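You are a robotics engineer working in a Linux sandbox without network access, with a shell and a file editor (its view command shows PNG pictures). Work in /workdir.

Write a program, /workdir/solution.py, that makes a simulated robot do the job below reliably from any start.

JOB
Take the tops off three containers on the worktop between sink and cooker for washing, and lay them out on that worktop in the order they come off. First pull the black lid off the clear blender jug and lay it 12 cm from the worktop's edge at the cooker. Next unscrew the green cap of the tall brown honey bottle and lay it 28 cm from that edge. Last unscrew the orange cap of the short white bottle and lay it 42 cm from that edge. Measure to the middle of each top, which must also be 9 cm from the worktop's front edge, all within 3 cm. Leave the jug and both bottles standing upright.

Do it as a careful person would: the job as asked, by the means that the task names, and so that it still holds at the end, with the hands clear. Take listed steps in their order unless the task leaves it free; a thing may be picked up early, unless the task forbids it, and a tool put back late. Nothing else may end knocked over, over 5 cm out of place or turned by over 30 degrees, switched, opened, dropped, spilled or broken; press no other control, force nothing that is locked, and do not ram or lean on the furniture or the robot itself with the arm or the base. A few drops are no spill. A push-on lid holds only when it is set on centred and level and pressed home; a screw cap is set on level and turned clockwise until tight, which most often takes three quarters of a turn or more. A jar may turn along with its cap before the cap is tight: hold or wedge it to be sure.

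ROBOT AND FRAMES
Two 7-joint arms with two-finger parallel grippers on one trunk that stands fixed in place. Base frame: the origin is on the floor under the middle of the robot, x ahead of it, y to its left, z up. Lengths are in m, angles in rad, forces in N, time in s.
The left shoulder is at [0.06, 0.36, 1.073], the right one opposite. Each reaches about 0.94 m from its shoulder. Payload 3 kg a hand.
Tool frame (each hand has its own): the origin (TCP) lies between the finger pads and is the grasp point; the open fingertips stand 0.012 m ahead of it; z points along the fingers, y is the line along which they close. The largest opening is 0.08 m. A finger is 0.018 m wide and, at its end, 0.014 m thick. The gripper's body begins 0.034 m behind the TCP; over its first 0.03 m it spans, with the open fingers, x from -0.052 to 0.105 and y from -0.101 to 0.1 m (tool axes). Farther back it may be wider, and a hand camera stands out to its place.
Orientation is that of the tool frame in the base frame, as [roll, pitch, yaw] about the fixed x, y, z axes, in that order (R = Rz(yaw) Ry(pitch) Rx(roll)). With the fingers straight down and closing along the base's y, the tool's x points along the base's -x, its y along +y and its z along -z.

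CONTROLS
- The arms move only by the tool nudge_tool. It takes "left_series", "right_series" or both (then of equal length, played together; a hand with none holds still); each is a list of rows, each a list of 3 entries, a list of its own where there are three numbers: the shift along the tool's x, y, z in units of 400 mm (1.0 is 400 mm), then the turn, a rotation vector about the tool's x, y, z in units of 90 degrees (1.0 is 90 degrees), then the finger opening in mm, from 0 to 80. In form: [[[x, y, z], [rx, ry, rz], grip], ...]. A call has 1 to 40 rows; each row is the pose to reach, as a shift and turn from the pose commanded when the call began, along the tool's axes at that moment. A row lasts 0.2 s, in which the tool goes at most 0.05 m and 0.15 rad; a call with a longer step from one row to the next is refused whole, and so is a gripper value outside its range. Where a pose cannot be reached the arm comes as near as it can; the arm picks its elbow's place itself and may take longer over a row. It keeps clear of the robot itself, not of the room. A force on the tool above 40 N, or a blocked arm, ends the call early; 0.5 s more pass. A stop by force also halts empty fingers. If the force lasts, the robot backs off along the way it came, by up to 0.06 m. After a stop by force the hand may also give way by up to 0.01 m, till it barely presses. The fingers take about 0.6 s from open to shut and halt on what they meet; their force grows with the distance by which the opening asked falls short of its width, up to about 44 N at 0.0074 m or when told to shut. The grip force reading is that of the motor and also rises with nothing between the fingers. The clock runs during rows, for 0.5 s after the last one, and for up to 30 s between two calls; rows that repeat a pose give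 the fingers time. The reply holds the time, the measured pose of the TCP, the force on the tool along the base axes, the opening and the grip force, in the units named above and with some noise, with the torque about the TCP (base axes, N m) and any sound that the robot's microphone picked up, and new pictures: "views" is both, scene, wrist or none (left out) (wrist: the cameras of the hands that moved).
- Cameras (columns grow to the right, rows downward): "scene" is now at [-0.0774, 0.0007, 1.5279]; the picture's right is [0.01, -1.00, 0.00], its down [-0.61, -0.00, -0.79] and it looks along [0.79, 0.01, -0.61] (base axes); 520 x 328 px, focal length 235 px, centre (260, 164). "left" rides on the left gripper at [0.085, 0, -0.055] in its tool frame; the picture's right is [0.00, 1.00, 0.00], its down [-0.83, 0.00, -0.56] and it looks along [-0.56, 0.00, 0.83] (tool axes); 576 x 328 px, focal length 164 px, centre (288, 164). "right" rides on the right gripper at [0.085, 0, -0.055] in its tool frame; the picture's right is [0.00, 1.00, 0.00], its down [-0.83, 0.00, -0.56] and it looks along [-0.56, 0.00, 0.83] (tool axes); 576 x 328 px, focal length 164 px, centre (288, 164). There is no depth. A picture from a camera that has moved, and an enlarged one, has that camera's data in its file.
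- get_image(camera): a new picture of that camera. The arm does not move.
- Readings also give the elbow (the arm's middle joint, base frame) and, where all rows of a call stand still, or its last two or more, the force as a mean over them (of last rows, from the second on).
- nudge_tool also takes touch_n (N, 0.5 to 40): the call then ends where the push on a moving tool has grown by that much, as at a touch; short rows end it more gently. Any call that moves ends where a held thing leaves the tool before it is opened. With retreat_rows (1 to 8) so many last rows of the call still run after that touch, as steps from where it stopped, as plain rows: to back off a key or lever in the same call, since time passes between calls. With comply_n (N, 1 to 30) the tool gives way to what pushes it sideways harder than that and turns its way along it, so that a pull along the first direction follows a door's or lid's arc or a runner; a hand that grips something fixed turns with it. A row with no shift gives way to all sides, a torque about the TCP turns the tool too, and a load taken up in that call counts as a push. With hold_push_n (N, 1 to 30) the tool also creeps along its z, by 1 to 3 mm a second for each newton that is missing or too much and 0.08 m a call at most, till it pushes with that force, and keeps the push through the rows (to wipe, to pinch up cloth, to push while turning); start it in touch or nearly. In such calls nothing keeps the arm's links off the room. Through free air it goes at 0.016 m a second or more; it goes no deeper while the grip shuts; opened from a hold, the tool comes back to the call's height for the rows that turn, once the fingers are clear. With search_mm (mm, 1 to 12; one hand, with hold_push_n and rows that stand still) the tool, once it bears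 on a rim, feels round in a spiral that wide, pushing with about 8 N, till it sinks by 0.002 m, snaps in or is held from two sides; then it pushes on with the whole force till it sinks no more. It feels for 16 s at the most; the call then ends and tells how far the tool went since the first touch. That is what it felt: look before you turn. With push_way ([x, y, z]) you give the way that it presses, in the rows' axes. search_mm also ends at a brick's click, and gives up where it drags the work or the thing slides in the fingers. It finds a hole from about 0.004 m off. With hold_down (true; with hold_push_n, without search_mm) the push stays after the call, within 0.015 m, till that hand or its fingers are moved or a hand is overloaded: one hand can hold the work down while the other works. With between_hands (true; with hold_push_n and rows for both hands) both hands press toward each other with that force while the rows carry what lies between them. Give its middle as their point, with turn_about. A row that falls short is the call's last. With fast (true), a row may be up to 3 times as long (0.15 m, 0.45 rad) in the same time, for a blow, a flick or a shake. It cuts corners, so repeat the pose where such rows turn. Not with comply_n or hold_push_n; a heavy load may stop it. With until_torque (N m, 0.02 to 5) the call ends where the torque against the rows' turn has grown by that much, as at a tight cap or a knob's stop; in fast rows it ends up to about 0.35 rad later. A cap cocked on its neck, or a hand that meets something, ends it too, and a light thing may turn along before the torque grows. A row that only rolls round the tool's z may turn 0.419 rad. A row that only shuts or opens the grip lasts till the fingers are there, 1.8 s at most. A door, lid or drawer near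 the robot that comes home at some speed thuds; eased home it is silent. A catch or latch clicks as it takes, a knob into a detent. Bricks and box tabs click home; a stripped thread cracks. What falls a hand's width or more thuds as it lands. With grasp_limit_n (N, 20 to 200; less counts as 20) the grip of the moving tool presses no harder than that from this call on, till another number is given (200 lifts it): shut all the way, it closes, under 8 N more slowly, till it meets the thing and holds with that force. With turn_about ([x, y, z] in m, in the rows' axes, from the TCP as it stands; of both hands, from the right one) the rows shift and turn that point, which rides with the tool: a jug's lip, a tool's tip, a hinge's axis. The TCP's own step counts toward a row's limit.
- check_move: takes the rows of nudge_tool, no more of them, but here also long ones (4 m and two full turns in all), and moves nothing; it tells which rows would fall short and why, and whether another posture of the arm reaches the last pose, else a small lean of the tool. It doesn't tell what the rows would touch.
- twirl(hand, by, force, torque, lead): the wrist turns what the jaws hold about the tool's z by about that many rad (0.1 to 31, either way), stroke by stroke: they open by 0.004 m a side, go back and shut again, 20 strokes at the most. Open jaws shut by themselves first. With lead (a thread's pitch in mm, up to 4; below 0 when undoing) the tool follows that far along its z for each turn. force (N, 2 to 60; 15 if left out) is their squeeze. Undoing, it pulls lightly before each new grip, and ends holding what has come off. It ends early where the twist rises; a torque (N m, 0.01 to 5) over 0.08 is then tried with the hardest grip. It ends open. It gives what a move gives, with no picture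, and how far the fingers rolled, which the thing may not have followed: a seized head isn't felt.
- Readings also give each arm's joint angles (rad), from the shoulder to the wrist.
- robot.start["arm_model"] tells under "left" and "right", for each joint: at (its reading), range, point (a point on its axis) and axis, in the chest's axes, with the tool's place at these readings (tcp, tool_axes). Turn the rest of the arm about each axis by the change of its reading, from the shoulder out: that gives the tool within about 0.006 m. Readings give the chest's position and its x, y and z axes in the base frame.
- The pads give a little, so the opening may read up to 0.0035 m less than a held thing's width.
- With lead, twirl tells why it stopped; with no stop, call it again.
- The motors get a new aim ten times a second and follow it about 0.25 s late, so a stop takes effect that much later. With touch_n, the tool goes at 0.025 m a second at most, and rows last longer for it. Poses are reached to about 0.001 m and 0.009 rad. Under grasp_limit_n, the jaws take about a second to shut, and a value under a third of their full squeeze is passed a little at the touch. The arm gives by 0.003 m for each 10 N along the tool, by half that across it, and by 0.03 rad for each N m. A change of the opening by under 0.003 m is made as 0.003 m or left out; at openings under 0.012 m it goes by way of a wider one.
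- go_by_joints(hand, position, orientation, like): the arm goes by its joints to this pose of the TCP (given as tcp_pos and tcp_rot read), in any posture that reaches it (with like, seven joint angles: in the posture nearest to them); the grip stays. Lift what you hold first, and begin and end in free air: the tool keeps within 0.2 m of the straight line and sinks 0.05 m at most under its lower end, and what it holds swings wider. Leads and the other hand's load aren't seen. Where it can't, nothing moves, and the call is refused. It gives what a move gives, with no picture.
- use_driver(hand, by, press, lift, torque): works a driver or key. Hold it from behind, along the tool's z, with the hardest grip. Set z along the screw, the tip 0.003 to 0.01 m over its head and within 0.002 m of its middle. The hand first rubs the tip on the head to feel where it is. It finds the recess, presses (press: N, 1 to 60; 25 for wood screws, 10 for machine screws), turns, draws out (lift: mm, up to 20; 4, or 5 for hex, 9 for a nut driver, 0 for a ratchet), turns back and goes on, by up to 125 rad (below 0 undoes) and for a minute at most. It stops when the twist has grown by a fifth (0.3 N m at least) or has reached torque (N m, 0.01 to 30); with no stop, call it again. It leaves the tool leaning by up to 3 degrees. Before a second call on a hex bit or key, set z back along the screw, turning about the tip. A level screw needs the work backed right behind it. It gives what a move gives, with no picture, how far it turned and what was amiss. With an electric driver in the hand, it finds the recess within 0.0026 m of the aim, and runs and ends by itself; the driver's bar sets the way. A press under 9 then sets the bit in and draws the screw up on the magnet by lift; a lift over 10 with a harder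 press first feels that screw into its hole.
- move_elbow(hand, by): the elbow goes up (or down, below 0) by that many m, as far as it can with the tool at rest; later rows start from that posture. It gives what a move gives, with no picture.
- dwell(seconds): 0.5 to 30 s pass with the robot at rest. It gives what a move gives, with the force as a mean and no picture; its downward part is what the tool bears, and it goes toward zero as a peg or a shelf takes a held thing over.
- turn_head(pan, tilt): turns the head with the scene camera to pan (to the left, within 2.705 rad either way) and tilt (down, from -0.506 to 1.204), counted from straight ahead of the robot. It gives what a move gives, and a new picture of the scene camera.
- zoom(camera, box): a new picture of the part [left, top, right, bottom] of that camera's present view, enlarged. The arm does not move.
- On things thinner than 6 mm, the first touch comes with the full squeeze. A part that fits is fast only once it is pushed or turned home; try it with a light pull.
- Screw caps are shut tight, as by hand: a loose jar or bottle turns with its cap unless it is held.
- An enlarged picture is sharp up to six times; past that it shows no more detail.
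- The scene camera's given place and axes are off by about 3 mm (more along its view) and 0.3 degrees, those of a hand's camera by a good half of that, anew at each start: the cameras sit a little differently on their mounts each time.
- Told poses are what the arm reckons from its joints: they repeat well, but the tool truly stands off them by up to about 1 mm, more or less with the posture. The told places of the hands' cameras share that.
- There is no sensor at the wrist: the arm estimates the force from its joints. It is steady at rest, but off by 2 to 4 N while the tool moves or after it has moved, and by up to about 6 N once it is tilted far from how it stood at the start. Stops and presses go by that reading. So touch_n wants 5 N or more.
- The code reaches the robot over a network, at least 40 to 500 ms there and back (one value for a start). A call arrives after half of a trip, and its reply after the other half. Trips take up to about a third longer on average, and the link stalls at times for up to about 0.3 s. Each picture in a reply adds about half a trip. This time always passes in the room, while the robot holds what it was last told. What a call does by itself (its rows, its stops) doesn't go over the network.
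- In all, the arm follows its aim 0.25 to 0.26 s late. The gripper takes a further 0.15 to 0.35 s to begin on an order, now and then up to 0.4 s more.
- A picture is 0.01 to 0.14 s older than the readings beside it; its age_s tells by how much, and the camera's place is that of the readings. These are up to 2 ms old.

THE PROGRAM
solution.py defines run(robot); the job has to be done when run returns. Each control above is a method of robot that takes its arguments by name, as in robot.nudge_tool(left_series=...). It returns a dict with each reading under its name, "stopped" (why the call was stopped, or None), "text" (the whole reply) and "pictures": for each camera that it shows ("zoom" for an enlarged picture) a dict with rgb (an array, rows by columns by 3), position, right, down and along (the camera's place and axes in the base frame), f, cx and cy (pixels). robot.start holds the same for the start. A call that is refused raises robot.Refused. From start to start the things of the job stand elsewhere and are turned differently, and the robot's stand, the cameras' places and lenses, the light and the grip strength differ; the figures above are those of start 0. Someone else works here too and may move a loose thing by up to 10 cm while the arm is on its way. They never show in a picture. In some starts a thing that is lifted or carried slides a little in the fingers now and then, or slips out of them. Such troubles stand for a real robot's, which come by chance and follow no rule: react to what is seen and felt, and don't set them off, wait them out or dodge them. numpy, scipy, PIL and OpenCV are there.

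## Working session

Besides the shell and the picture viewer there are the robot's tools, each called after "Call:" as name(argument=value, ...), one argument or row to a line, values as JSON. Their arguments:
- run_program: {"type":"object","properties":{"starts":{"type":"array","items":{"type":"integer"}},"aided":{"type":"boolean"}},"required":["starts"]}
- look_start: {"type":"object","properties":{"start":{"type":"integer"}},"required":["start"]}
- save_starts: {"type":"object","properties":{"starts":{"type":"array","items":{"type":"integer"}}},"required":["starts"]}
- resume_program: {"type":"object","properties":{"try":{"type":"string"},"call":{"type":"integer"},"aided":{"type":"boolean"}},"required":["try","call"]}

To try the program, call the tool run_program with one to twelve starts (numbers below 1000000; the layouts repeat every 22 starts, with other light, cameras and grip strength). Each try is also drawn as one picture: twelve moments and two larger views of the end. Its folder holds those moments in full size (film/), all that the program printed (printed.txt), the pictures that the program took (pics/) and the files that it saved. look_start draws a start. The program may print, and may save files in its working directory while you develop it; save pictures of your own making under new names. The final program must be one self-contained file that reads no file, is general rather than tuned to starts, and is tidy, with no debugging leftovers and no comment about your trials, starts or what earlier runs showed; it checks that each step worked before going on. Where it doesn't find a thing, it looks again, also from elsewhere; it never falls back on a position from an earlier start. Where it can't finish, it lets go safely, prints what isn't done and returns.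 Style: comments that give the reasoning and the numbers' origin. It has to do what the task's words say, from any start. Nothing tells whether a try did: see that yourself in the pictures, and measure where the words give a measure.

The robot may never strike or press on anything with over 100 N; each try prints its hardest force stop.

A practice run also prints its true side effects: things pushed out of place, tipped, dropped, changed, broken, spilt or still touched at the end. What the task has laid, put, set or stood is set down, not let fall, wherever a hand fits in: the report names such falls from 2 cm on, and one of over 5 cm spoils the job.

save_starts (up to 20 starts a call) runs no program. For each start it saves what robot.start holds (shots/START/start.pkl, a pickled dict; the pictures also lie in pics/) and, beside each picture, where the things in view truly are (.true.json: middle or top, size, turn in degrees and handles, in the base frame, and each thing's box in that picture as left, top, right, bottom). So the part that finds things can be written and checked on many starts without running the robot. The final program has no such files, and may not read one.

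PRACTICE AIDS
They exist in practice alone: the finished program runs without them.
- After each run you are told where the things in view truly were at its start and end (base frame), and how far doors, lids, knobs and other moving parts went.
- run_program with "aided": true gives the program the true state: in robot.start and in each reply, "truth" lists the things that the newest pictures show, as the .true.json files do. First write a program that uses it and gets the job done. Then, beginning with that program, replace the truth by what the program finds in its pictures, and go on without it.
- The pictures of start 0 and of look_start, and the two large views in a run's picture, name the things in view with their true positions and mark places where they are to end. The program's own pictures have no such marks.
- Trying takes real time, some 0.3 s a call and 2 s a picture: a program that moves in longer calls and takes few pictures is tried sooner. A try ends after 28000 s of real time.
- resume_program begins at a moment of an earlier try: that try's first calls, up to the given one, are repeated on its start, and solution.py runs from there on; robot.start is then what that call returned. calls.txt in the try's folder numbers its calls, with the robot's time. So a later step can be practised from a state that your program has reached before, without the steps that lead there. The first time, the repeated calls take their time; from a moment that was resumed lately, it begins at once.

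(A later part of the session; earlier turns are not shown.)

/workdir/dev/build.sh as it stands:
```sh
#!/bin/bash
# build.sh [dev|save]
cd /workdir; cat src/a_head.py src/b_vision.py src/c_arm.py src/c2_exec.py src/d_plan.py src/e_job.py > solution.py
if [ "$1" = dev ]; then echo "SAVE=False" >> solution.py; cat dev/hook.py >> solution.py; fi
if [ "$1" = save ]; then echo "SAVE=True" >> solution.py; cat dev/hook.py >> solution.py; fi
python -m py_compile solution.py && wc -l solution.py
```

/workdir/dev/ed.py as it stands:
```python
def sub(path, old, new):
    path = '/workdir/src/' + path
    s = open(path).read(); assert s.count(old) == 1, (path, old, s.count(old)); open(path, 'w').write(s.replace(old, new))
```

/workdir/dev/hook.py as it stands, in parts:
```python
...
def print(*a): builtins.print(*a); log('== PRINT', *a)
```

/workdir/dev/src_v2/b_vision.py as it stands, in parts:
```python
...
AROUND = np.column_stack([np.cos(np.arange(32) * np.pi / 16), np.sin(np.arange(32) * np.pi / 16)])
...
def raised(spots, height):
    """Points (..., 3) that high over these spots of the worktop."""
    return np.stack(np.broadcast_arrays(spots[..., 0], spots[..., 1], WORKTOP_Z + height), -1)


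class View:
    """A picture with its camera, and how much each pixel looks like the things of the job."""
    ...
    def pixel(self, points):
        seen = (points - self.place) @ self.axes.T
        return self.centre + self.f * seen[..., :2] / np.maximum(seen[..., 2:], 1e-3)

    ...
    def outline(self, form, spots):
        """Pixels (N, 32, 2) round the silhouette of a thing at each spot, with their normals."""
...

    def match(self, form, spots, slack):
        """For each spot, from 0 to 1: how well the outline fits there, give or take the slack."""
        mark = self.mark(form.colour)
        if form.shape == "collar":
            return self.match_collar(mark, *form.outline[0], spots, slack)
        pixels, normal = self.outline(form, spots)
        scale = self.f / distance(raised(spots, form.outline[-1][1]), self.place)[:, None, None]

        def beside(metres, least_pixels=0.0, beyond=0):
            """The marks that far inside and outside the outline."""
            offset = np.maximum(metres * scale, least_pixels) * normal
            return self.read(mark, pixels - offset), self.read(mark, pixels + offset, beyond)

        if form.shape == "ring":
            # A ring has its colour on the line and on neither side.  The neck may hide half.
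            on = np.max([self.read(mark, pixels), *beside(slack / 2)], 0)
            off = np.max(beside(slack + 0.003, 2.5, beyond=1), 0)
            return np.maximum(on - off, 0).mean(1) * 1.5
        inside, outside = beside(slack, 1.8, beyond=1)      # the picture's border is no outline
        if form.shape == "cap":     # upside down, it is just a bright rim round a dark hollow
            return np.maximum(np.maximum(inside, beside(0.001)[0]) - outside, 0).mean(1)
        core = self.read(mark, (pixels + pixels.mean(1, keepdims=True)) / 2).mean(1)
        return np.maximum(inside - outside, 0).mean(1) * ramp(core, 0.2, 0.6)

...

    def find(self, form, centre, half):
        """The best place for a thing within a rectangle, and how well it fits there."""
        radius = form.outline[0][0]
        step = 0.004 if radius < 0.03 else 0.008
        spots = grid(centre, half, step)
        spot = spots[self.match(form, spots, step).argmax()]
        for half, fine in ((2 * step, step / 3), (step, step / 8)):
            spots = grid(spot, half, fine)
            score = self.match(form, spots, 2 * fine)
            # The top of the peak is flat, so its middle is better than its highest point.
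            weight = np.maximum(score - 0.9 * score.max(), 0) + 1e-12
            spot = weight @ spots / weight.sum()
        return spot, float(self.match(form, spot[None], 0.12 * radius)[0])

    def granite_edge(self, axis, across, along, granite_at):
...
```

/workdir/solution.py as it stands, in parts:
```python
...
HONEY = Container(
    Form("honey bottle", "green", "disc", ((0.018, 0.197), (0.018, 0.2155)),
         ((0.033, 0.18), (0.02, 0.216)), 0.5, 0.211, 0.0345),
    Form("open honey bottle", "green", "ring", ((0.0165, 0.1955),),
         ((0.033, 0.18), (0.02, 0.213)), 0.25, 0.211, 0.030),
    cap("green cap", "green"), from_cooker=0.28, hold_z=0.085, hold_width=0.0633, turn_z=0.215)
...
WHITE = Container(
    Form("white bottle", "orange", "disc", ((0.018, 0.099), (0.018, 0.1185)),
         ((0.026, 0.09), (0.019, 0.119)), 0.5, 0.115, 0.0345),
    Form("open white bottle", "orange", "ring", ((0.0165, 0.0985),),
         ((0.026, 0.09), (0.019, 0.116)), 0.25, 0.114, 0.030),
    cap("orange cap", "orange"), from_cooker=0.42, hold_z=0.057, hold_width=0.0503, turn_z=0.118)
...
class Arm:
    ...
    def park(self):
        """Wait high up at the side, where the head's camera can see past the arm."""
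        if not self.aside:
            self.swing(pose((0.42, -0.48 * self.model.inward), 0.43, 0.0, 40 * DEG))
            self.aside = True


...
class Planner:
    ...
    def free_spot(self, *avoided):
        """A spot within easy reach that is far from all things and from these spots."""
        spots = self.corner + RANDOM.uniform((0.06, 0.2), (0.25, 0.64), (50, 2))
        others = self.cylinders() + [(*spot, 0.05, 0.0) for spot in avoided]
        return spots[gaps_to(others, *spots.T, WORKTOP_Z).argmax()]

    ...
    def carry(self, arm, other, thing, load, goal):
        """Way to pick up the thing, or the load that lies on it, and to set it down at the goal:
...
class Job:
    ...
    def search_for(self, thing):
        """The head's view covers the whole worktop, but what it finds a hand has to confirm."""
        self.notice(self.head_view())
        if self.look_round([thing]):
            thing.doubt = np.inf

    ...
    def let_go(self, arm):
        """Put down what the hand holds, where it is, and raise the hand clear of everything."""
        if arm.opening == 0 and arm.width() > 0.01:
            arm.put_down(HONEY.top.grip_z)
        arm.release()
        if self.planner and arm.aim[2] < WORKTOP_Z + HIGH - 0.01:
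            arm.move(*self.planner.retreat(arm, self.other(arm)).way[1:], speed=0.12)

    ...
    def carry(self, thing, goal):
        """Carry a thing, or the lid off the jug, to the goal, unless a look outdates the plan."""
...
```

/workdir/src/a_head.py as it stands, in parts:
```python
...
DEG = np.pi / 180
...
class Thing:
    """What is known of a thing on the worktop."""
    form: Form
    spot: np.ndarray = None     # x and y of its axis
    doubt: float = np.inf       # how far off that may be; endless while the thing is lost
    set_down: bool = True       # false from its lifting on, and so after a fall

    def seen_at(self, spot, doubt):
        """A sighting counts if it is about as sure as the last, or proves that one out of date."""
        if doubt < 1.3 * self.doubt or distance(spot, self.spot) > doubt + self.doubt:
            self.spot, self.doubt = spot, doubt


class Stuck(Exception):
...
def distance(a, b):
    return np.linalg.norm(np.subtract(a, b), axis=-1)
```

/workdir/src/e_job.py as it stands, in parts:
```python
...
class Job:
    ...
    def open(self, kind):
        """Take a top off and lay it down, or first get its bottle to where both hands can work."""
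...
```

Call:
run_program(
  starts=[435,436,437,438,439,440,441,442,443],
)

```text
start 435: the program ran to its end; ended at 410 s after 244 calls; force stops 0; side effects: none; picture: runs/027_start435/film.png
truly, at the start (base frame, m): blender lid middle [0.8, -0.09, 1.14], turned -105.0 degrees; sink worktop top [0.73, 0.02, 0.9], turned -90.0 degrees; honey bottle middle [0.895, 0.228, 1.006], turned 14.0 degrees; honey bottle cap middle [0.895, 0.228, 1.108], turned 15.0 degrees; sweetener bottle middle [0.793, 0.231, 0.958], turned 15.0 degrees; sweetener bottle cap middle [0.793, 0.231, 1.011], turned 15.0 degrees
truly, at the end (base frame, m): blender lid middle [0.611, -0.215, 0.918], turned -105.0 degrees; sink worktop top [0.73, 0.02, 0.9], turned -90.0 degrees; honey bottle middle [0.894, 0.228, 1.006], turned 15.0 degrees; honey bottle cap middle [0.611, -0.056, 0.908], turned 52.0 degrees; sweetener bottle middle [0.79, 0.233, 0.958], turned 12.0 degrees; sweetener bottle cap middle [0.61, 0.084, 0.908], turned -32.0 degrees
truly, parts that move: cutlery drawer slides from 0 (shut) to 390 (open) mm: 0 at the start, 0 to 0 on the way, 0 at the end; front left burner knob turns from 0 (shut) to 160 (open) degrees: 0 at the start, 0 to 0 on the way, 0 at the end; back left burner knob turns from 0 (shut) to 160 (open) degrees: 0 at the start, 0 to 0 on the way, 0 at the end; soap dispenser pump slides from 0 (shut) to 13 (open) mm: -0 at the start, -0 to -0 on the way, -0 at the end; cold tap turns from 0 (shut) to 70 (open) degrees: 0 at the start, 0 to 0 on the way, 0 at the end; hot tap turns from 0 (shut) to 70 (open) degrees: 0 at the start, 0 to 0 on the way, 0 at the end; utensil drawer slides from 0 (shut) to 390 (open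) mm: 0 at the start, 0 to 0 on the way, 0 at the end
The three tops are laid out.

start 436: the program ran to its end; ended at 427 s after 231 calls; force stops 0; side effects: none; picture: runs/027_start436/film.png
truly, at the start (base frame, m): blender lid middle [0.8, -0.059, 1.14], turned -105.0 degrees; sink worktop top [0.73, 0.07, 0.9], turned -90.0 degrees; honey bottle middle [0.736, 0.172, 1.006], turned -94.0 degrees; honey bottle cap middle [0.736, 0.172, 1.108], turned -94.0 degrees; sweetener bottle middle [0.9, 0.332, 0.958], turned 173.0 degrees; sweetener bottle cap middle [0.9, 0.332, 1.011], turned 173.0 degrees; blender jug middle [0.8, -0.086, 1.015], turned -90.0 degrees
truly, at the end (base frame, m): blender lid middle [0.612, -0.167, 0.918], turned -105.0 degrees; sink worktop top [0.73, 0.07, 0.9], turned -90.0 degrees; honey bottle middle [0.737, 0.173, 1.006], turned -94.0 degrees; honey bottle cap middle [0.61, -0.007, 0.908], turned -60.0 degrees; sweetener bottle middle [0.897, 0.333, 0.958], turned 171.0 degrees; sweetener bottle cap middle [0.61, 0.133, 0.908], turned -112.0 degrees; front left burner knob middle [0.481, -0.38, 0.838], turned to 0.0 degrees (shut 0.0, open 160.0)
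truly, parts that move: cutlery drawer slides from 0 (shut) to 390 (open) mm: 0 at the start, 0 to 0 on the way, 0 at the end; front left burner knob turns from 0 (shut) to 160 (open) degrees: 0 at the start, 0 to 0 on the way, 0 at the end; back left burner knob turns from 0 (shut) to 160 (open) degrees: 0 at the start, 0 to 0 on the way, 0 at the end; soap dispenser pump slides from 0 (shut) to 13 (open) mm: -0 at the start, -0 to -0 on the way, -0 at the end; utensil drawer slides from 0 (shut) to 390 (open) mm: 0 at the start, 0 to 0 on the way, 0 at the end; cold tap turns from 0 (shut) to 70 (open) degrees: 0 at the start, 0 to 0 on the way, 0 at the end; hot tap turns from 0 (shut) to 70 (open) degrees: 0 at the start, 0 to 0 on the way, 0 at the end
The three tops are laid out.

start 437: the program ran to its end; ended at 390 s after 237 calls; force stops 0; side effects: none; picture: runs/027_start437/film.png
truly, at the start (base frame, m): blender lid middle [0.85, -0.155, 1.14], turned -105.0 degrees; sink worktop top [0.78, 0.02, 0.9], turned -90.0 degrees; honey bottle middle [0.753, 0.044, 1.006], turned 166.0 degrees; honey bottle cap middle [0.753, 0.044, 1.108], turned 166.0 degrees; sweetener bottle middle [0.78, 0.327, 0.958], turned -99.0 degrees; sweetener bottle cap middle [0.78, 0.327, 1.011], turned -99.0 degrees
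truly, at the end (base frame, m): blender lid middle [0.662, -0.218, 0.918], turned -106.0 degrees; sink worktop top [0.78, 0.02, 0.9], turned -90.0 degrees; honey bottle middle [0.754, 0.044, 1.006], turned 166.0 degrees; honey bottle cap middle [0.662, -0.057, 0.908], turned 119.0 degrees; sweetener bottle middle [0.78, 0.326, 0.958], turned -98.0 degrees; sweetener bottle cap middle [0.662, 0.084, 0.908], turned -55.0 degrees; front left burner knob middle [0.531, -0.43, 0.838], turned to 0.0 degrees (shut 0.0, open 160.0)
truly, parts that move: cutlery drawer slides from 0 (shut) to 390 (open) mm: 0 at the start, 0 to 0 on the way, 0 at the end; front left burner knob turns from 0 (shut) to 160 (open) degrees: 0 at the start, 0 to 0 on the way, 0 at the end; back left burner knob turns from 0 (shut) to 160 (open) degrees: 0 at the start, 0 to 0 on the way, 0 at the end; soap dispenser pump slides from 0 (shut) to 13 (open) mm: -0 at the start, -0 to -0 on the way, -0 at the end; utensil drawer slides from 0 (shut) to 390 (open) mm: 0 at the start, 0 to 0 on the way, 0 at the end; cold tap turns from 0 (shut) to 70 (open) degrees: 0 at the start, 0 to 0 on the way, 0 at the end; hot tap turns from 0 (shut) to 70 (open) degrees: 0 at the start, 0 to 0 on the way, 0 at the end
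The three tops are laid out.

start 438: the program ran to its end; ended at 482 s after 265 calls; force stops 0; side effects: none; picture: runs/027_start438/film.png
truly, at the start (base frame, m): blender lid middle [0.85, -0.083, 1.14], turned -105.0 degrees; sink worktop top [0.78, 0.02, 0.9], turned -90.0 degrees; honey bottle middle [0.894, 0.347, 1.006], turned -6.0 degrees; honey bottle cap middle [0.894, 0.347, 1.108], turned -6.0 degrees; sweetener bottle middle [0.838, 0.216, 0.958], turned -7.0 degrees; sweetener bottle cap middle [0.838, 0.216, 1.011], turned -7.0 degrees; blender jug middle [0.85, -0.11, 1.015], turned -90.0 degrees
truly, at the end (base frame, m): blender lid middle [0.662, -0.217, 0.918], turned -106.0 degrees; sink worktop top [0.78, 0.02, 0.9], turned -90.0 degrees; honey bottle middle [0.893, 0.347, 1.006], turned -3.0 degrees; honey bottle cap middle [0.662, -0.057, 0.908], turned 45.0 degrees; sweetener bottle middle [0.837, 0.216, 0.958], turned -5.0 degrees; sweetener bottle cap middle [0.661, 0.082, 0.908], turned -51.0 degrees; front left burner knob middle [0.531, -0.43, 0.838], turned to 0.0 degrees (shut 0.0, open 160.0)
truly, parts that move: cutlery drawer slides from 0 (shut) to 390 (open) mm: 0 at the start, 0 to 0 on the way, 0 at the end; front left burner knob turns from 0 (shut) to 160 (open) degrees: 0 at the start, 0 to 0 on the way, 0 at the end; back left burner knob turns from 0 (shut) to 160 (open) degrees: 0 at the start, 0 to 0 on the way, 0 at the end; soap dispenser pump slides from 0 (shut) to 13 (open) mm: -0 at the start, -0 to -0 on the way, -0 at the end; cold tap turns from 0 (shut) to 70 (open) degrees: 0 at the start, 0 to 0 on the way, 0 at the end; hot tap turns from 0 (shut) to 70 (open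) degrees: 0 at the start, 0 to 0 on the way, 0 at the end; utensil drawer slides from 0 (shut) to 390 (open) mm: 0 at the start, 0 to 0 on the way, 0 at the end
A try to put the white bottle back failed: the open white bottle slipped from the fingers.
A try to put the white bottle back failed: the open white bottle slipped from the fingers.
The three tops are laid out.

start 439: the program ran to its end; ended at 320 s after 189 calls; force stops 0; side effects: none; picture: runs/027_start439/film.png
truly, at the start (base frame, m): blender lid middle [0.85, -0.059, 1.14], turned -105.0 degrees; sink worktop top [0.78, 0.07, 0.9], turned -90.0 degrees; honey bottle middle [0.658, 0.285, 1.006], turned 170.0 degrees; honey bottle cap middle [0.658, 0.285, 1.108], turned 171.0 degrees; sweetener bottle middle [0.826, 0.095, 0.958], turned 79.0 degrees; sweetener bottle cap middle [0.826, 0.095, 1.011], turned 79.0 degrees
truly, at the end (base frame, m): blender lid middle [0.661, -0.166, 0.918], turned -105.0 degrees; sink worktop top [0.78, 0.07, 0.9], turned -90.0 degrees; honey bottle middle [0.658, 0.284, 1.006], turned 170.0 degrees; honey bottle cap middle [0.658, -0.007, 0.908], turned 168.0 degrees; sweetener bottle middle [0.825, 0.095, 0.958], turned 79.0 degrees; sweetener bottle cap middle [0.661, 0.135, 0.908], turned 45.0 degrees; front left burner knob middle [0.531, -0.38, 0.838], turned to 0.0 degrees (shut 0.0, open 160.0)
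truly, parts that move: cutlery drawer slides from 0 (shut) to 390 (open) mm: 0 at the start, 0 to 0 on the way, 0 at the end; front left burner knob turns from 0 (shut) to 160 (open) degrees: 0 at the start, 0 to 0 on the way, 0 at the end; back left burner knob turns from 0 (shut) to 160 (open) degrees: 0 at the start, 0 to 0 on the way, 0 at the end; soap dispenser pump slides from 0 (shut) to 13 (open) mm: -0 at the start, -0 to -0 on the way, -0 at the end; utensil drawer slides from 0 (shut) to 390 (open) mm: 0 at the start, 0 to 0 on the way, 0 at the end
The three tops are laid out.

start 440: the program ran to its end; ended at 437 s after 234 calls; force stops 0; side effects: none; picture: runs/027_start440/film.png
truly, at the start (base frame, m): blender lid middle [0.9, -0.024, 1.14], turned -105.0 degrees; sink worktop top [0.83, 0.07, 0.9], turned -90.0 degrees; honey bottle middle [0.699, 0.356, 1.006], turned 164.0 degrees; honey bottle cap middle [0.699, 0.356, 1.108], turned 165.0 degrees; sweetener bottle middle [0.827, 0.277, 0.958], turned 19.0 degrees; sweetener bottle cap middle [0.827, 0.277, 1.011], turned 19.0 degrees
truly, at the end (base frame, m): blender lid middle [0.712, -0.168, 0.918], turned -105.0 degrees; sink worktop top [0.83, 0.07, 0.9], turned -90.0 degrees; honey bottle middle [0.701, 0.357, 1.006], turned 165.0 degrees; honey bottle cap middle [0.712, -0.01, 0.908], turned -154.0 degrees; sweetener bottle middle [0.826, 0.277, 0.958], turned 19.0 degrees; sweetener bottle cap middle [0.71, 0.13, 0.908], turned -18.0 degrees; front left burner knob middle [0.581, -0.38, 0.838], turned to 0.0 degrees (shut 0.0, open 160.0)
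truly, parts that move: cutlery drawer slides from 0 (shut) to 390 (open) mm: 0 at the start, 0 to 0 on the way, 0 at the end; front left burner knob turns from 0 (shut) to 160 (open) degrees: 0 at the start, 0 to 0 on the way, 0 at the end; back left burner knob turns from 0 (shut) to 160 (open) degrees: 0 at the start, 0 to 0 on the way, 0 at the end; soap dispenser pump slides from 0 (shut) to 13 (open) mm: -0 at the start, -0 to -0 on the way, -0 at the end; utensil drawer slides from 0 (shut) to 390 (open) mm: 0 at the start, 0 to 0 on the way, 0 at the end; cold tap turns from 0 (shut) to 70 (open) degrees: 0 at the start, 0 to 0 on the way, 0 at the end
The three tops are laid out.

start 441: the program ran to its end; ended at 420 s after 196 calls; force stops 0; side effects: none; picture: runs/027_start441/film.png
truly, at the start (base frame, m): blender lid middle [0.85, -0.205, 1.14], turned -105.0 degrees; sink worktop top [0.78, -0.03, 0.9], turned -90.0 degrees; honey bottle middle [0.881, 0.181, 1.006], turned 95.0 degrees; honey bottle cap middle [0.881, 0.181, 1.108], turned 95.0 degrees; sweetener bottle middle [0.703, 0.123, 0.958], turned -110.0 degrees; sweetener bottle cap middle [0.703, 0.123, 1.011], turned -110.0 degrees
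truly, at the end (base frame, m): blender lid middle [0.664, -0.266, 0.918], turned -105.0 degrees; sink worktop top [0.78, -0.03, 0.9], turned -90.0 degrees; honey bottle middle [0.882, 0.181, 1.006], turned 94.0 degrees; honey bottle cap middle [0.662, -0.107, 0.908], turned 118.0 degrees; sweetener bottle middle [0.703, 0.123, 0.958], turned -110.0 degrees; sweetener bottle cap middle [0.661, 0.032, 0.908], turned 39.0 degrees
truly, parts that move: front left burner knob turns from 0 (shut) to 160 (open) degrees: 0 at the start, 0 to 0 on the way, 0 at the end; cutlery drawer slides from 0 (shut) to 390 (open) mm: 0 at the start, 0 to 0 on the way, 0 at the end; back left burner knob turns from 0 (shut) to 160 (open) degrees: 0 at the start, 0 to 0 on the way, 0 at the end; soap dispenser pump slides from 0 (shut) to 13 (open) mm: -0 at the start, -0 to -0 on the way, -0 at the end; cold tap turns from 0 (shut) to 70 (open) degrees: 0 at the start, 0 to 0 on the way, 0 at the end; hot tap turns from 0 (shut) to 70 (open) degrees: 0 at the start, 0 to 0 on the way, 0 at the end; utensil drawer slides from 0 (shut) to 390 (open) mm: 0 at the start, 0 to 0 on the way, 0 at the end
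The three tops are laid out.

start 442: the program ran to its end; ended at 426 s after 231 calls; force stops 0; side effects: none; picture: runs/027_start442/film.png
truly, at the start (base frame, m): blender lid middle [0.8, -0.052, 1.14], turned -105.0 degrees; sink worktop top [0.73, 0.07, 0.9], turned -90.0 degrees; honey bottle middle [0.768, 0.111, 1.006], turned -94.0 degrees; honey bottle cap middle [0.768, 0.111, 1.108], turned -94.0 degrees; sweetener bottle middle [0.878, 0.308, 0.958], turned 35.0 degrees; sweetener bottle cap middle [0.878, 0.308, 1.011], turned 35.0 degrees
truly, at the end (base frame, m): blender lid middle [0.609, -0.165, 0.918], turned -105.0 degrees; sink worktop top [0.73, 0.07, 0.9], turned -90.0 degrees; honey bottle middle [0.768, 0.111, 1.006], turned -94.0 degrees; honey bottle cap middle [0.611, -0.006, 0.908], turned -77.0 degrees; sweetener bottle middle [0.879, 0.308, 0.958], turned 35.0 degrees; sweetener bottle cap middle [0.61, 0.133, 0.908], turned 140.0 degrees; front left burner knob middle [0.481, -0.38, 0.838], turned to 0.0 degrees (shut 0.0, open 160.0)
truly, parts that move: cutlery drawer slides from 0 (shut) to 390 (open) mm: 0 at the start, 0 to 0 on the way, 0 at the end; front left burner knob turns from 0 (shut) to 160 (open) degrees: 0 at the start, 0 to 0 on the way, 0 at the end; back left burner knob turns from 0 (shut) to 160 (open) degrees: 0 at the start, 0 to 0 on the way, 0 at the end; soap dispenser pump slides from 0 (shut) to 13 (open) mm: -0 at the start, -0 to -0 on the way, -0 at the end; utensil drawer slides from 0 (shut) to 390 (open) mm: 0 at the start, 0 to 0 on the way, 0 at the end; cold tap turns from 0 (shut) to 70 (open) degrees: 0 at the start, 0 to 0 on the way, 0 at the end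; hot tap turns from 0 (shut) to 70 (open) degrees: 0 at the start, 0 to 0 on the way, 0 at the end
The three tops are laid out.

start 443: the program ran to its end; ended at 344 s after 196 calls; force stops 0; side effects: none; picture: runs/027_start443/film.png
truly, at the start (base frame, m): blender lid middle [0.8, -0.132, 1.14], turned -105.0 degrees; sink worktop top [0.73, 0.02, 0.9], turned -90.0 degrees; honey bottle middle [0.599, 0.264, 1.006], turned -126.0 degrees; honey bottle cap middle [0.599, 0.264, 1.108], turned -126.0 degrees; sweetener bottle middle [0.845, 0.103, 0.958], turned 179.0 degrees; sweetener bottle cap middle [0.845, 0.103, 1.011], turned 179.0 degrees
truly, at the end (base frame, m): blender lid middle [0.612, -0.217, 0.918], turned -104.0 degrees; sink worktop top [0.73, 0.02, 0.9], turned -90.0 degrees; honey bottle middle [0.599, 0.264, 1.006], turned -126.0 degrees; honey bottle cap middle [0.611, -0.057, 0.908], turned -124.0 degrees; sweetener bottle middle [0.845, 0.103, 0.958], turned 179.0 degrees; sweetener bottle cap middle [0.61, 0.084, 0.908], turned -58.0 degrees; front left burner knob middle [0.481, -0.43, 0.838], turned to 0.0 degrees (shut 0.0, open 160.0)
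truly, parts that move: cutlery drawer slides from 0 (shut) to 390 (open) mm: 0 at the start, 0 to 0 on the way, 0 at the end; front left burner knob turns from 0 (shut) to 160 (open) degrees: 0 at the start, 0 to 0 on the way, 0 at the end; back left burner knob turns from 0 (shut) to 160 (open) degrees: 0 at the start, 0 to 0 on the way, 0 at the end; soap dispenser pump slides from 0 (shut) to 13 (open) mm: -0 at the start, -0 to -0 on the way, -0 at the end; utensil drawer slides from 0 (shut) to 390 (open) mm: 0 at the start, 0 to 0 on the way, 0 at the end; cold tap turns from 0 (shut) to 70 (open) degrees: 0 at the start, 0 to 0 on the way, 0 at the end
The three tops are laid out.
```

```bash
cd /workdir && cp solution.py dev/final_7041c7.py && dev/build.sh dev && cat >> solution.py <<'EOF'
# dev: after the job, carry the open bottles to and fro
_work = Job.work
def work(self):
    _work(self)
    for i in range(14):
        b = self.containers[HONEY if i % 4 == 3 else WHITE]
        try:
            if b.doubt == np.inf: self.search_for(b)
            self.carry(b, self.planner.free_spot())
        except Stuck as e:
            print(i, e); self.let_go(self.left); self.let_go(self.right)
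    self.homes.clear(); self.left.park(); self.right.park()
Job.work = work
EOF
```

```text
1223 solution.py
```

Call:
run_program(
  starts=[400,438,439],
  aided=true,
)

```text
start 400: the program ran to its end; ended at 874 s after 542 calls; force stops 0; side effects: none; picture: runs/028_start400/film.png
truly, at the start (base frame, m): blender lid middle [0.85, -0.142, 1.14], turned -105.0 degrees; sink worktop top [0.78, 0.02, 0.9], turned -90.0 degrees; honey bottle middle [0.873, 0.166, 1.006], turned -70.0 degrees; honey bottle cap middle [0.873, 0.166, 1.108], turned -70.0 degrees; sweetener bottle middle [0.87, 0.274, 0.958], turned 19.0 degrees; sweetener bottle cap middle [0.87, 0.274, 1.011], turned 19.0 degrees; blender jug middle [0.85, -0.169, 1.015], turned -90.0 degrees
truly, at the end (base frame, m): blender lid middle [0.661, -0.219, 0.918], turned -108.0 degrees; sink worktop top [0.78, 0.02, 0.9], turned -90.0 degrees; honey bottle middle [0.807, 0.295, 1.006], turned -64.0 degrees; honey bottle cap middle [0.66, -0.059, 0.908], turned -86.0 degrees; sweetener bottle middle [0.807, 0.065, 0.958], turned 13.0 degrees; sweetener bottle cap middle [0.66, 0.081, 0.908], turned -18.0 degrees; front left burner knob middle [0.531, -0.43, 0.838], turned to 0.0 degrees (shut 0.0, open 160.0)
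truly, parts that move: cutlery drawer slides from 0 (shut) to 390 (open) mm: 0 at the start, 0 to 0 on the way, 0 at the end; front left burner knob turns from 0 (shut) to 160 (open) degrees: 0 at the start, 0 to 0 on the way, 0 at the end; back left burner knob turns from 0 (shut) to 160 (open) degrees: 0 at the start, 0 to 0 on the way, 0 at the end; soap dispenser pump slides from 0 (shut) to 13 (open) mm: -0 at the start, -0 to -0 on the way, -0 at the end; cold tap turns from 0 (shut) to 70 (open) degrees: 0 at the start, 0 to 0 on the way, 0 at the end; utensil drawer slides from 0 (shut) to 390 (open) mm: 0 at the start, 0 to 0 on the way, 0 at the end; hot tap turns from 0 (shut) to 70 (open) degrees: 0 at the start, 0 to 0 on the way, 0 at the end
A try to put the honey bottle back failed: the open honey bottle slipped from the fingers.
A try to put the honey bottle back failed: the open honey bottle slipped from the fingers.
8 the open white bottle slipped from the fingers
9 the open white bottle slipped from the fingers
13 the open white bottle slipped from the fingers
Not done: find the open white bottle; look all over.

start 438: the program ran to its end; ended at 757 s after 470 calls; force stops 0; side effects: sweetener was pushed out of place; picture: runs/028_start438/film.png
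truly, at the start (base frame, m): blender lid middle [0.85, -0.083, 1.14], turned -105.0 degrees; sink worktop top [0.78, 0.02, 0.9], turned -90.0 degrees; honey bottle middle [0.894, 0.347, 1.006], turned -6.0 degrees; honey bottle cap middle [0.894, 0.347, 1.108], turned -6.0 degrees; sweetener bottle middle [0.838, 0.216, 0.958], turned -7.0 degrees; sweetener bottle cap middle [0.838, 0.216, 1.011], turned -7.0 degrees; blender jug middle [0.85, -0.11, 1.015], turned -90.0 degrees
truly, at the end (base frame, m): blender lid middle [0.662, -0.216, 0.918], turned -105.0 degrees; sink worktop top [0.78, 0.02, 0.9], turned -90.0 degrees; honey bottle middle [0.643, 0.294, 1.006], turned -6.0 degrees; honey bottle cap middle [0.654, -0.041, 0.918], turned -34.0 degrees; sweetener bottle middle [0.703, 0.11, 0.958], turned -9.0 degrees; sweetener bottle cap middle [0.703, 0.11, 1.011], turned -9.0 degrees
truly, parts that move: cutlery drawer slides from 0 (shut) to 390 (open) mm: 0 at the start, 0 to 0 on the way, 0 at the end; front left burner knob turns from 0 (shut) to 160 (open) degrees: 0 at the start, 0 to 0 on the way, 0 at the end; back left burner knob turns from 0 (shut) to 160 (open) degrees: 0 at the start, 0 to 0 on the way, 0 at the end; soap dispenser pump slides from 0 (shut) to 13 (open) mm: -0 at the start, -0 to -0 on the way, -0 at the end; cold tap turns from 0 (shut) to 70 (open) degrees: 0 at the start, 0 to 0 on the way, 0 at the end; hot tap turns from 0 (shut) to 70 (open) degrees: 0 at the start, 0 to 0 on the way, 0 at the end; utensil drawer slides from 0 (shut) to 390 (open) mm: 0 at the start, 0 to 0 on the way, 0 at the end
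A try to take off the green cap and lay it down failed: the green cap slipped from the fingers.
9 the white bottle slipped from the fingers
10 the white bottle slipped from the fingers
Not done: lay the green cap right; take off the orange cap and lay it down; look all over.

start 439: the program ran to its end; ended at 705 s after 471 calls; force stops 0; side effects: none; picture: runs/028_start439/film.png
truly, at the start (base frame, m): blender lid middle [0.85, -0.059, 1.14], turned -105.0 degrees; sink worktop top [0.78, 0.07, 0.9], turned -90.0 degrees; honey bottle middle [0.658, 0.285, 1.006], turned 170.0 degrees; honey bottle cap middle [0.658, 0.285, 1.108], turned 171.0 degrees; sweetener bottle middle [0.826, 0.095, 0.958], turned 79.0 degrees; sweetener bottle cap middle [0.826, 0.095, 1.011], turned 79.0 degrees
truly, at the end (base frame, m): blender lid middle [0.661, -0.166, 0.918], turned -105.0 degrees; sink worktop top [0.78, 0.07, 0.9], turned -90.0 degrees; honey bottle middle [0.691, 0.337, 1.006], turned 170.0 degrees; honey bottle cap middle [0.66, -0.006, 0.908], turned 173.0 degrees; sweetener bottle middle [0.805, 0.149, 0.958], turned 80.0 degrees; sweetener bottle cap middle [0.662, 0.135, 0.908], turned 38.0 degrees; front left burner knob middle [0.531, -0.38, 0.838], turned to 0.0 degrees (shut 0.0, open 160.0)
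truly, parts that move: cutlery drawer slides from 0 (shut) to 390 (open) mm: 0 at the start, 0 to 0 on the way, 0 at the end; front left burner knob turns from 0 (shut) to 160 (open) degrees: 0 at the start, 0 to 0 on the way, 0 at the end; back left burner knob turns from 0 (shut) to 160 (open) degrees: 0 at the start, 0 to 0 on the way, 0 at the end; soap dispenser pump slides from 0 (shut) to 13 (open) mm: -0 at the start, -0 to -0 on the way, -0 at the end; utensil drawer slides from 0 (shut) to 390 (open) mm: 0 at the start, 0 to 0 on the way, 0 at the end; cold tap turns from 0 (shut) to 70 (open) degrees: 0 at the start, 0 to 0 on the way, 0 at the end; hot tap turns from 0 (shut) to 70 (open) degrees: 0 at the start, 0 to 0 on the way, 0 at the end
Not done: look all over.
```

```bash
cd /workdir; grep -n -A60 "left the tool" runs/028_start438/log.txt | head -64 | sed -e 's/ oF=.* w=/ w=/' -e 's/ q=[-0-9. ]*/ /' -e 's/open jug[^]]*\]//' -e 's/open honey[^]]*\]//' -e 's/white bottle[^]]*\]//' -e 's/lid[^]]*\]//' | grep -v POSTURE | cut -c1-140
```

```text
138: 192.5 l nudge 8  p=0.6618 -0.0573 0.9425 F=1 1 4 w=0.016 g=44.2 stopped in row 8 (left hand): the held thing left the tool; the command
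139-== PRINT A try to take off the green cap and lay it down failed: the green cap slipped from the fingers.
140-== let_go left
141- 194.0 l nudge12T p=0.6619 -0.0573 0.9426 F=1 1 2 w=0.0159 g=43.9 stopped in row 4 (left hand): the force on the tool changed by as much
142- 195.4 l nudge12T p=0.6619 -0.0573 0.9426 F=1 1 2 w=0.0159 g=44.3 stopped in row 4 (left hand): the force on the tool changed by as much
143- 196.3 l nudge 1  p=0.6619 -0.0573 0.9426 F=0 1 2 w=0.0159 g=44.1 
144-      TRUE honey bottle cap [0.66, -0.05, 0.919] -20.0 79
145- 197.8 l nudge 2  p=0.6619 -0.0572 0.9425 F=0 1 2 w=0.0218 g=0.1 
146-      TRUE honey bottle cap [0.654, -0.041, 0.918] -34.0 90
147- 199.7 l nudge 2  p=0.6619 -0.0573 0.9426 F=0 1 2 w=0.08 g=0.1 
148-   PLAN retreat gap=28 at=0.584 -0.017 1.250 yaw=148 pitch=90 0s
149- 203.8 l nudge15  p=0.5839 -0.0174 1.2490 F=0 0 1 w=0.08 g=0.0 
150-== let_go right
151-== search_for green cap
152- 209.5 l go_by 0  p=0.4201 0.4794 1.3298 F=2 -0 2 w=0.08 g=0.1 
154-      see sZ     green cap*[18 1|0.64|49]
155- 214.8 r go_by 0  p=0.6729 -0.0533 1.2499 F=0 -1 -0 w=0.08 g=0.1 
157-      see r     green cap*[-4 0|0.50|17]
158-      see rZ green cap-[-4 0|0.37|17]
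159-== carry green cap 
160-   PLAN carry gap=37 at=0.650 -0.041 0.916 yaw=-28 pitch=60 1s
161- 219.0 r go_by 0  p=0.6234 -0.0258 1.2501 F=1 -0 -0 w=0.08 g=0.1 
162-      see r     green cap*[-1 3|0.59|12]
163-      see rZ green cap-[-1 3|0.35|12]
164- 222.6 r nudge10  p=0.6345 -0.0282 0.9609 F=0 -1 -0 w=0.08 g=0.0 
165-      see r     green cap-[-1 3|0.33|12]
166-      see rZ green cap-[-1 3|0.28|12]
167-== let_go right
168-   PLAN retreat gap=40 at=0.627 -0.060 1.250 yaw=-28 pitch=60 0s
169- 227.3 r nudge13  p=0.6264 -0.0599 1.2491 F=0 -0 -1 w=0.08 g=0.0 
170-      see r     green cap*[-4 -0|0.59|12]
171-      see rZ green cap-[-4 -0|0.37|12]
172-== carry green cap 
173-   PLAN carry gap=36 at=0.650 -0.041 0.916 yaw=-40 pitch=66 1s
174- 231.2 r go_by 0  p=0.5400 0.0505 1.2502 F=-0 -1 -0 w=0.08 g=0.0 
175-      see r     green cap*[-1 0|0.53|15]
176-      see rZ green cap-[-1 0|0.36|15]
177- 235.1 r nudge11  p=0.6376 -0.0282 0.9607 F=-1 0 0 w=0.08 g=0.1 
178-      see r     green cap-[-1 0|0.42|15]
179-      see rZ green cap-[-1 0|0.38|15]
180-== let_go right
181-   PLAN retreat gap=40 at=0.607 -0.051 1.250 yaw=-40 pitch=66 0s
182- 239.7 r nudge13  p=0.6067 -0.0513 1.2493 F=0 -0 -0 w=0.08 g=0.0 
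183-      see r     green cap*[-5 -0|0.60|12]
184-      see rZ green cap-[-5 -0|0.38|12]
185-== carry green cap 
186-   PLAN carry gap=40 at=0.649 -0.041 0.916 yaw=-40 pitch=67 1s
187- 244.3 r go_by 0  p=0.5719 0.0246 1.2495 F=-1 -1 0 w=0.08 g=0.0 
188-      see r     green cap*[-4 -2|0.57|12]
189-      see rZ green cap-[-4 -2|0.37|12]
190- 248.0 r nudge11  p=0.6346 -0.0295 0.9611 F=-1 -1 -1 w=0.08 g=0.0 
191-      see r     green cap-[-4 -2|0.39|12]
192-      see rZ green cap-[-4 -2|0.38|12]
193-== let_go right
194-   PLAN retreat gap=40 at=0.652 -0.086 1.250 yaw=-40 pitch=67 0s
195- 252.7 r nudge13  p=0.6518 -0.0871 1.2497 F=0 0 -1 w=0.08 g=0.2 
196-      see r     green cap*[-5 3|0.62|11]
197-      see rZ green cap-[-5 3|0.41|11]
198-== carry green cap 
--
568: 628.3 l nudge 4  p=0.6732 0.0686 1.0401 F=2 0 -0 w=0.0 g=32.0 stopped in row 4 (left hand): the held thing left the tool; the commanded
569-== PRINT 9 the white bottle slipped from the fingers
```

```bash
cd /workdir && cp dev/final_7041c7.py solution.py && grep -n "19[0-9]\.[0-9] s\|20[0-9]\.[0-9] s\|21[0-9]\.[0-9] s" runs/028_start438/calls.txt | cut -d: -f2 | tr '\n' ';'; ls runs/028_start438/pics | grep png | awk -F_ '$1>120 && $1<175' | tr '\n' ' '; cat dev/view.py | head -20
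```

```text
97 192.5 s nudge_tool;98 194.0 s nudge_tool;99 195.4 s nudge_tool;100 196.3 s nudge_tool;101 197.8 s nudge_tool;102 199.7 s nudge_tool;103 203.8 s nudge_tool;104 209.5 s go_by_joints;105 210.8 s turn_head;106 211.2 s zoom;107 214.8 s go_by_joints;108 215.1 s get_image;109 215.6 s zoom;110 219.0 s go_by_joints;111 219.2 s get_image;112 219.7 s zoom;133_scene.png 134_zoom.png 136_right.png 137_zoom.png 139_right.png 140_zoom.png 143_right.png 144_zoom.png 146_right.png 147_zoom.png 149_right.png 150_zoom.png 153_right.png 154_zoom.png 156_right.png 157_zoom.png 159_right.png 160_zoom.png 163_right.png 164_zoom.png 166_right.png 167_zoom.png 169_right.png 170_zoom.png 172_right.png 173_zoom.png import cv2,sys,numpy as np,os
# usage: view.py cols width files...
cols=int(sys.argv[1]); W=int(sys.argv[2]); ims=[]
if os.path.exists('/workdir/dev/v.png'): os.remove('/workdir/dev/v.png')
for f in sys.argv[3:]:
    im=cv2.imread(f); im=cv2.resize(im,(W,int(W*im.shape[0]/im.shape[1])),interpolation=cv2.INTER_AREA if W<im.shape[1] else cv2.INTER_CUBIC)
    cv2.putText(im,os.path.basename(f)[:-4],(3,14),0,0.5,(0,0,255),1); ims.append(im)
H=max(i.shape[0] for i in ims)
ims=[np.pad(i,((0,H-i.shape[0]),(0,0),(0,0))) for i in ims]
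while len(ims)%cols: ims.append(np.zeros_like(ims[0]))
cv2.imwrite('/workdir/dev/v.png',np.vstack([np.hstack(ims[i:i+cols]) for i in range(0,len(ims),cols)]))
```

```bash
cd /workdir && P=runs/028_start438/pics; python dev/view.py 3 480 $P/134_zoom.png $P/137_zoom.png $P/140_zoom.png $P/143_right.png $P/144_zoom.png $P/147_zoom.png
cd dev && python - <<'EOF'
from ed import sub
sub('a_head.py', '''    set_down: bool = True       # false from its lifting on, and so after a fall

    def seen_at(self, spot, doubt):
        """A sighting counts if it is about as sure as the last, or proves that one out of date."""
        if doubt < 1.3 * self.doubt or distance(spot, self.spot) > doubt + self.doubt:
            self.spot, self.doubt = spot, doubt
''', '''    set_down: bool = True       # false from its lifting on, and so after a fall
    on_edge: float = None       # if a fallen cap stands like a wheel: the bearing of its axis

    def seen_at(self, spot, on_edge, doubt):
        """A sighting counts if it is about as sure as the last, or proves that one out of date."""
        if doubt < 1.3 * self.doubt or distance(spot, self.spot) > doubt + self.doubt:
            self.spot, self.on_edge, self.doubt = spot, on_edge, doubt
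''')
sub('b_vision.py', '''    def match(self, form, spots, slack):
''', '''    def wheel_outline(self, form, spots, bearing):
        """The same for a cap on its edge, with its axis along the bearing."""
        radius, thickness = form.outline[-1]
        axis = np.array([np.cos(bearing), np.sin(bearing), 0])
        rim = radius * AROUND @ np.array([np.cross(axis, (0, 0, 1)), (0, 0, 1)])
        middle = raised(spots, radius)[:, None]
        rims = self.pixel(middle + np.r_[rim - thickness / 2 * axis, rim + thickness / 2 * axis])
        # Tangents touch the two rims from all sides; a ray from the middle ends at the nearest.
        tangents = ((rims - self.pixel(middle)) @ AROUND.T).max(1)
        rays = (tangents[:, None] / np.maximum(AROUND @ AROUND.T, 1e-6)).min(2)
        return self.pixel(middle) + rays[..., None] * AROUND, AROUND

    def match(self, form, spots, slack, on_edge):
''')
sub('b_vision.py', '''        pixels, normal = self.outline(form, spots)
''', '''        pixels, normal = (self.outline(form, spots) if on_edge is None else
                          self.wheel_outline(form, spots, on_edge))
''')
sub('b_vision.py', '''    def find(self, form, centre, half):
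''', '''    def find(self, form, centre, half, on_edge=None):
''')
sub('b_vision.py', "self.match(form, spots, step).argmax()", "self.match(form, spots, step, on_edge).argmax()")
sub('b_vision.py', "self.match(form, spots, 2 * fine)", "self.match(form, spots, 2 * fine, on_edge)")
sub('b_vision.py', '''0.12 * radius)[0])
''', '''0.12 * radius, on_edge)[0])

    def find_either_way(self, form, centre, half):
        """Place, fit and, for a cap that fits far better on its edge than flat, its bearing."""
        spot, fit = self.find(form, centre, half)
        if form.shape == "cap" and 0.2 < fit < 0.8:
            wheel = max(((*self.find(form, spot, 0.012, bearing), bearing)
                         for bearing in np.arange(0, 180, 10) * DEG), key=lambda found: found[1])
            if wheel[1] > fit + 0.2:
                return wheel
        return spot, fit, None
''')
EOF
cd ..; cat src/a_head.py src/b_vision.py > dev/vis.py; cat > dev/tw.py <<'EOF'
import sys,json,glob,pickle,time; sys.path.insert(0,'/workdir/dev')
from vis import *
white=None
for f in sorted(glob.glob('/workdir/runs/028_start438/pics/*.png')):
    n=int(f.split('/')[-1][:3])
    if not 133<=n<=160: continue
    p=json.load(open(f[:-3]+'json')); p['rgb']=cv2.imread(f)[...,::-1]
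    z='zoom' in f
    if not z: cam=f.split('_')[-1][:-4]
    v=View(p,cam,white=white if z else None); white=v.white
    t=time.time(); a=v.find(HONEY.top,(0.654,-0.041),0.025); b=v.find_either_way(HONEY.top,(0.654,-0.041),0.025)
    print(f.split('/')[-1],'flat %.2f'%a[1],'best %.2f'%b[1],((b[0]-(0.654,-0.041))*1000).round(),b[2] and round(b[2]/DEG),'%.2fs'%(time.time()-t))
EOF
python dev/tw.py
```

```text
133_scene.png flat 0.94 best 0.94 [18.  2.] None 0.02s
134_zoom.png flat 0.64 best 0.95 [5. 1.] 60 0.23s
136_right.png flat 0.51 best 0.97 [-3.  1.] 50 0.19s
137_zoom.png flat 0.35 best 0.98 [-2.  0.] 60 0.18s
139_right.png flat 0.59 best 0.92 [-2.  0.] 60 0.20s
140_zoom.png flat 0.37 best 0.92 [-1. -0.] 60 0.19s
143_right.png flat 0.32 best 0.91 [-1.  0.] 60 0.19s
144_zoom.png flat 0.28 best 0.94 [-0.  0.] 60 0.17s
146_right.png flat 0.59 best 0.95 [-1.  1.] 60 0.19s
147_zoom.png flat 0.37 best 0.95 [-0.  0.] 50 0.19s
149_right.png flat 0.54 best 0.94 [-2.  0.] 60 0.20s
150_zoom.png flat 0.37 best 0.91 [-0. -1.] 60 0.18s
153_right.png flat 0.41 best 0.91 [-1.  1.] 60 0.17s
154_zoom.png flat 0.33 best 0.95 [-0.  0.] 60 0.21s
156_right.png flat 0.59 best 0.97 [-2.  1.] 60 0.19s
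157_zoom.png flat 0.37 best 0.94 [0. 0.] 50 0.18s
159_right.png flat 0.58 best 0.91 [-2.  0.] 60 0.19s
160_zoom.png flat 0.37 best 0.90 [-0. -0.] 60 0.20s
```

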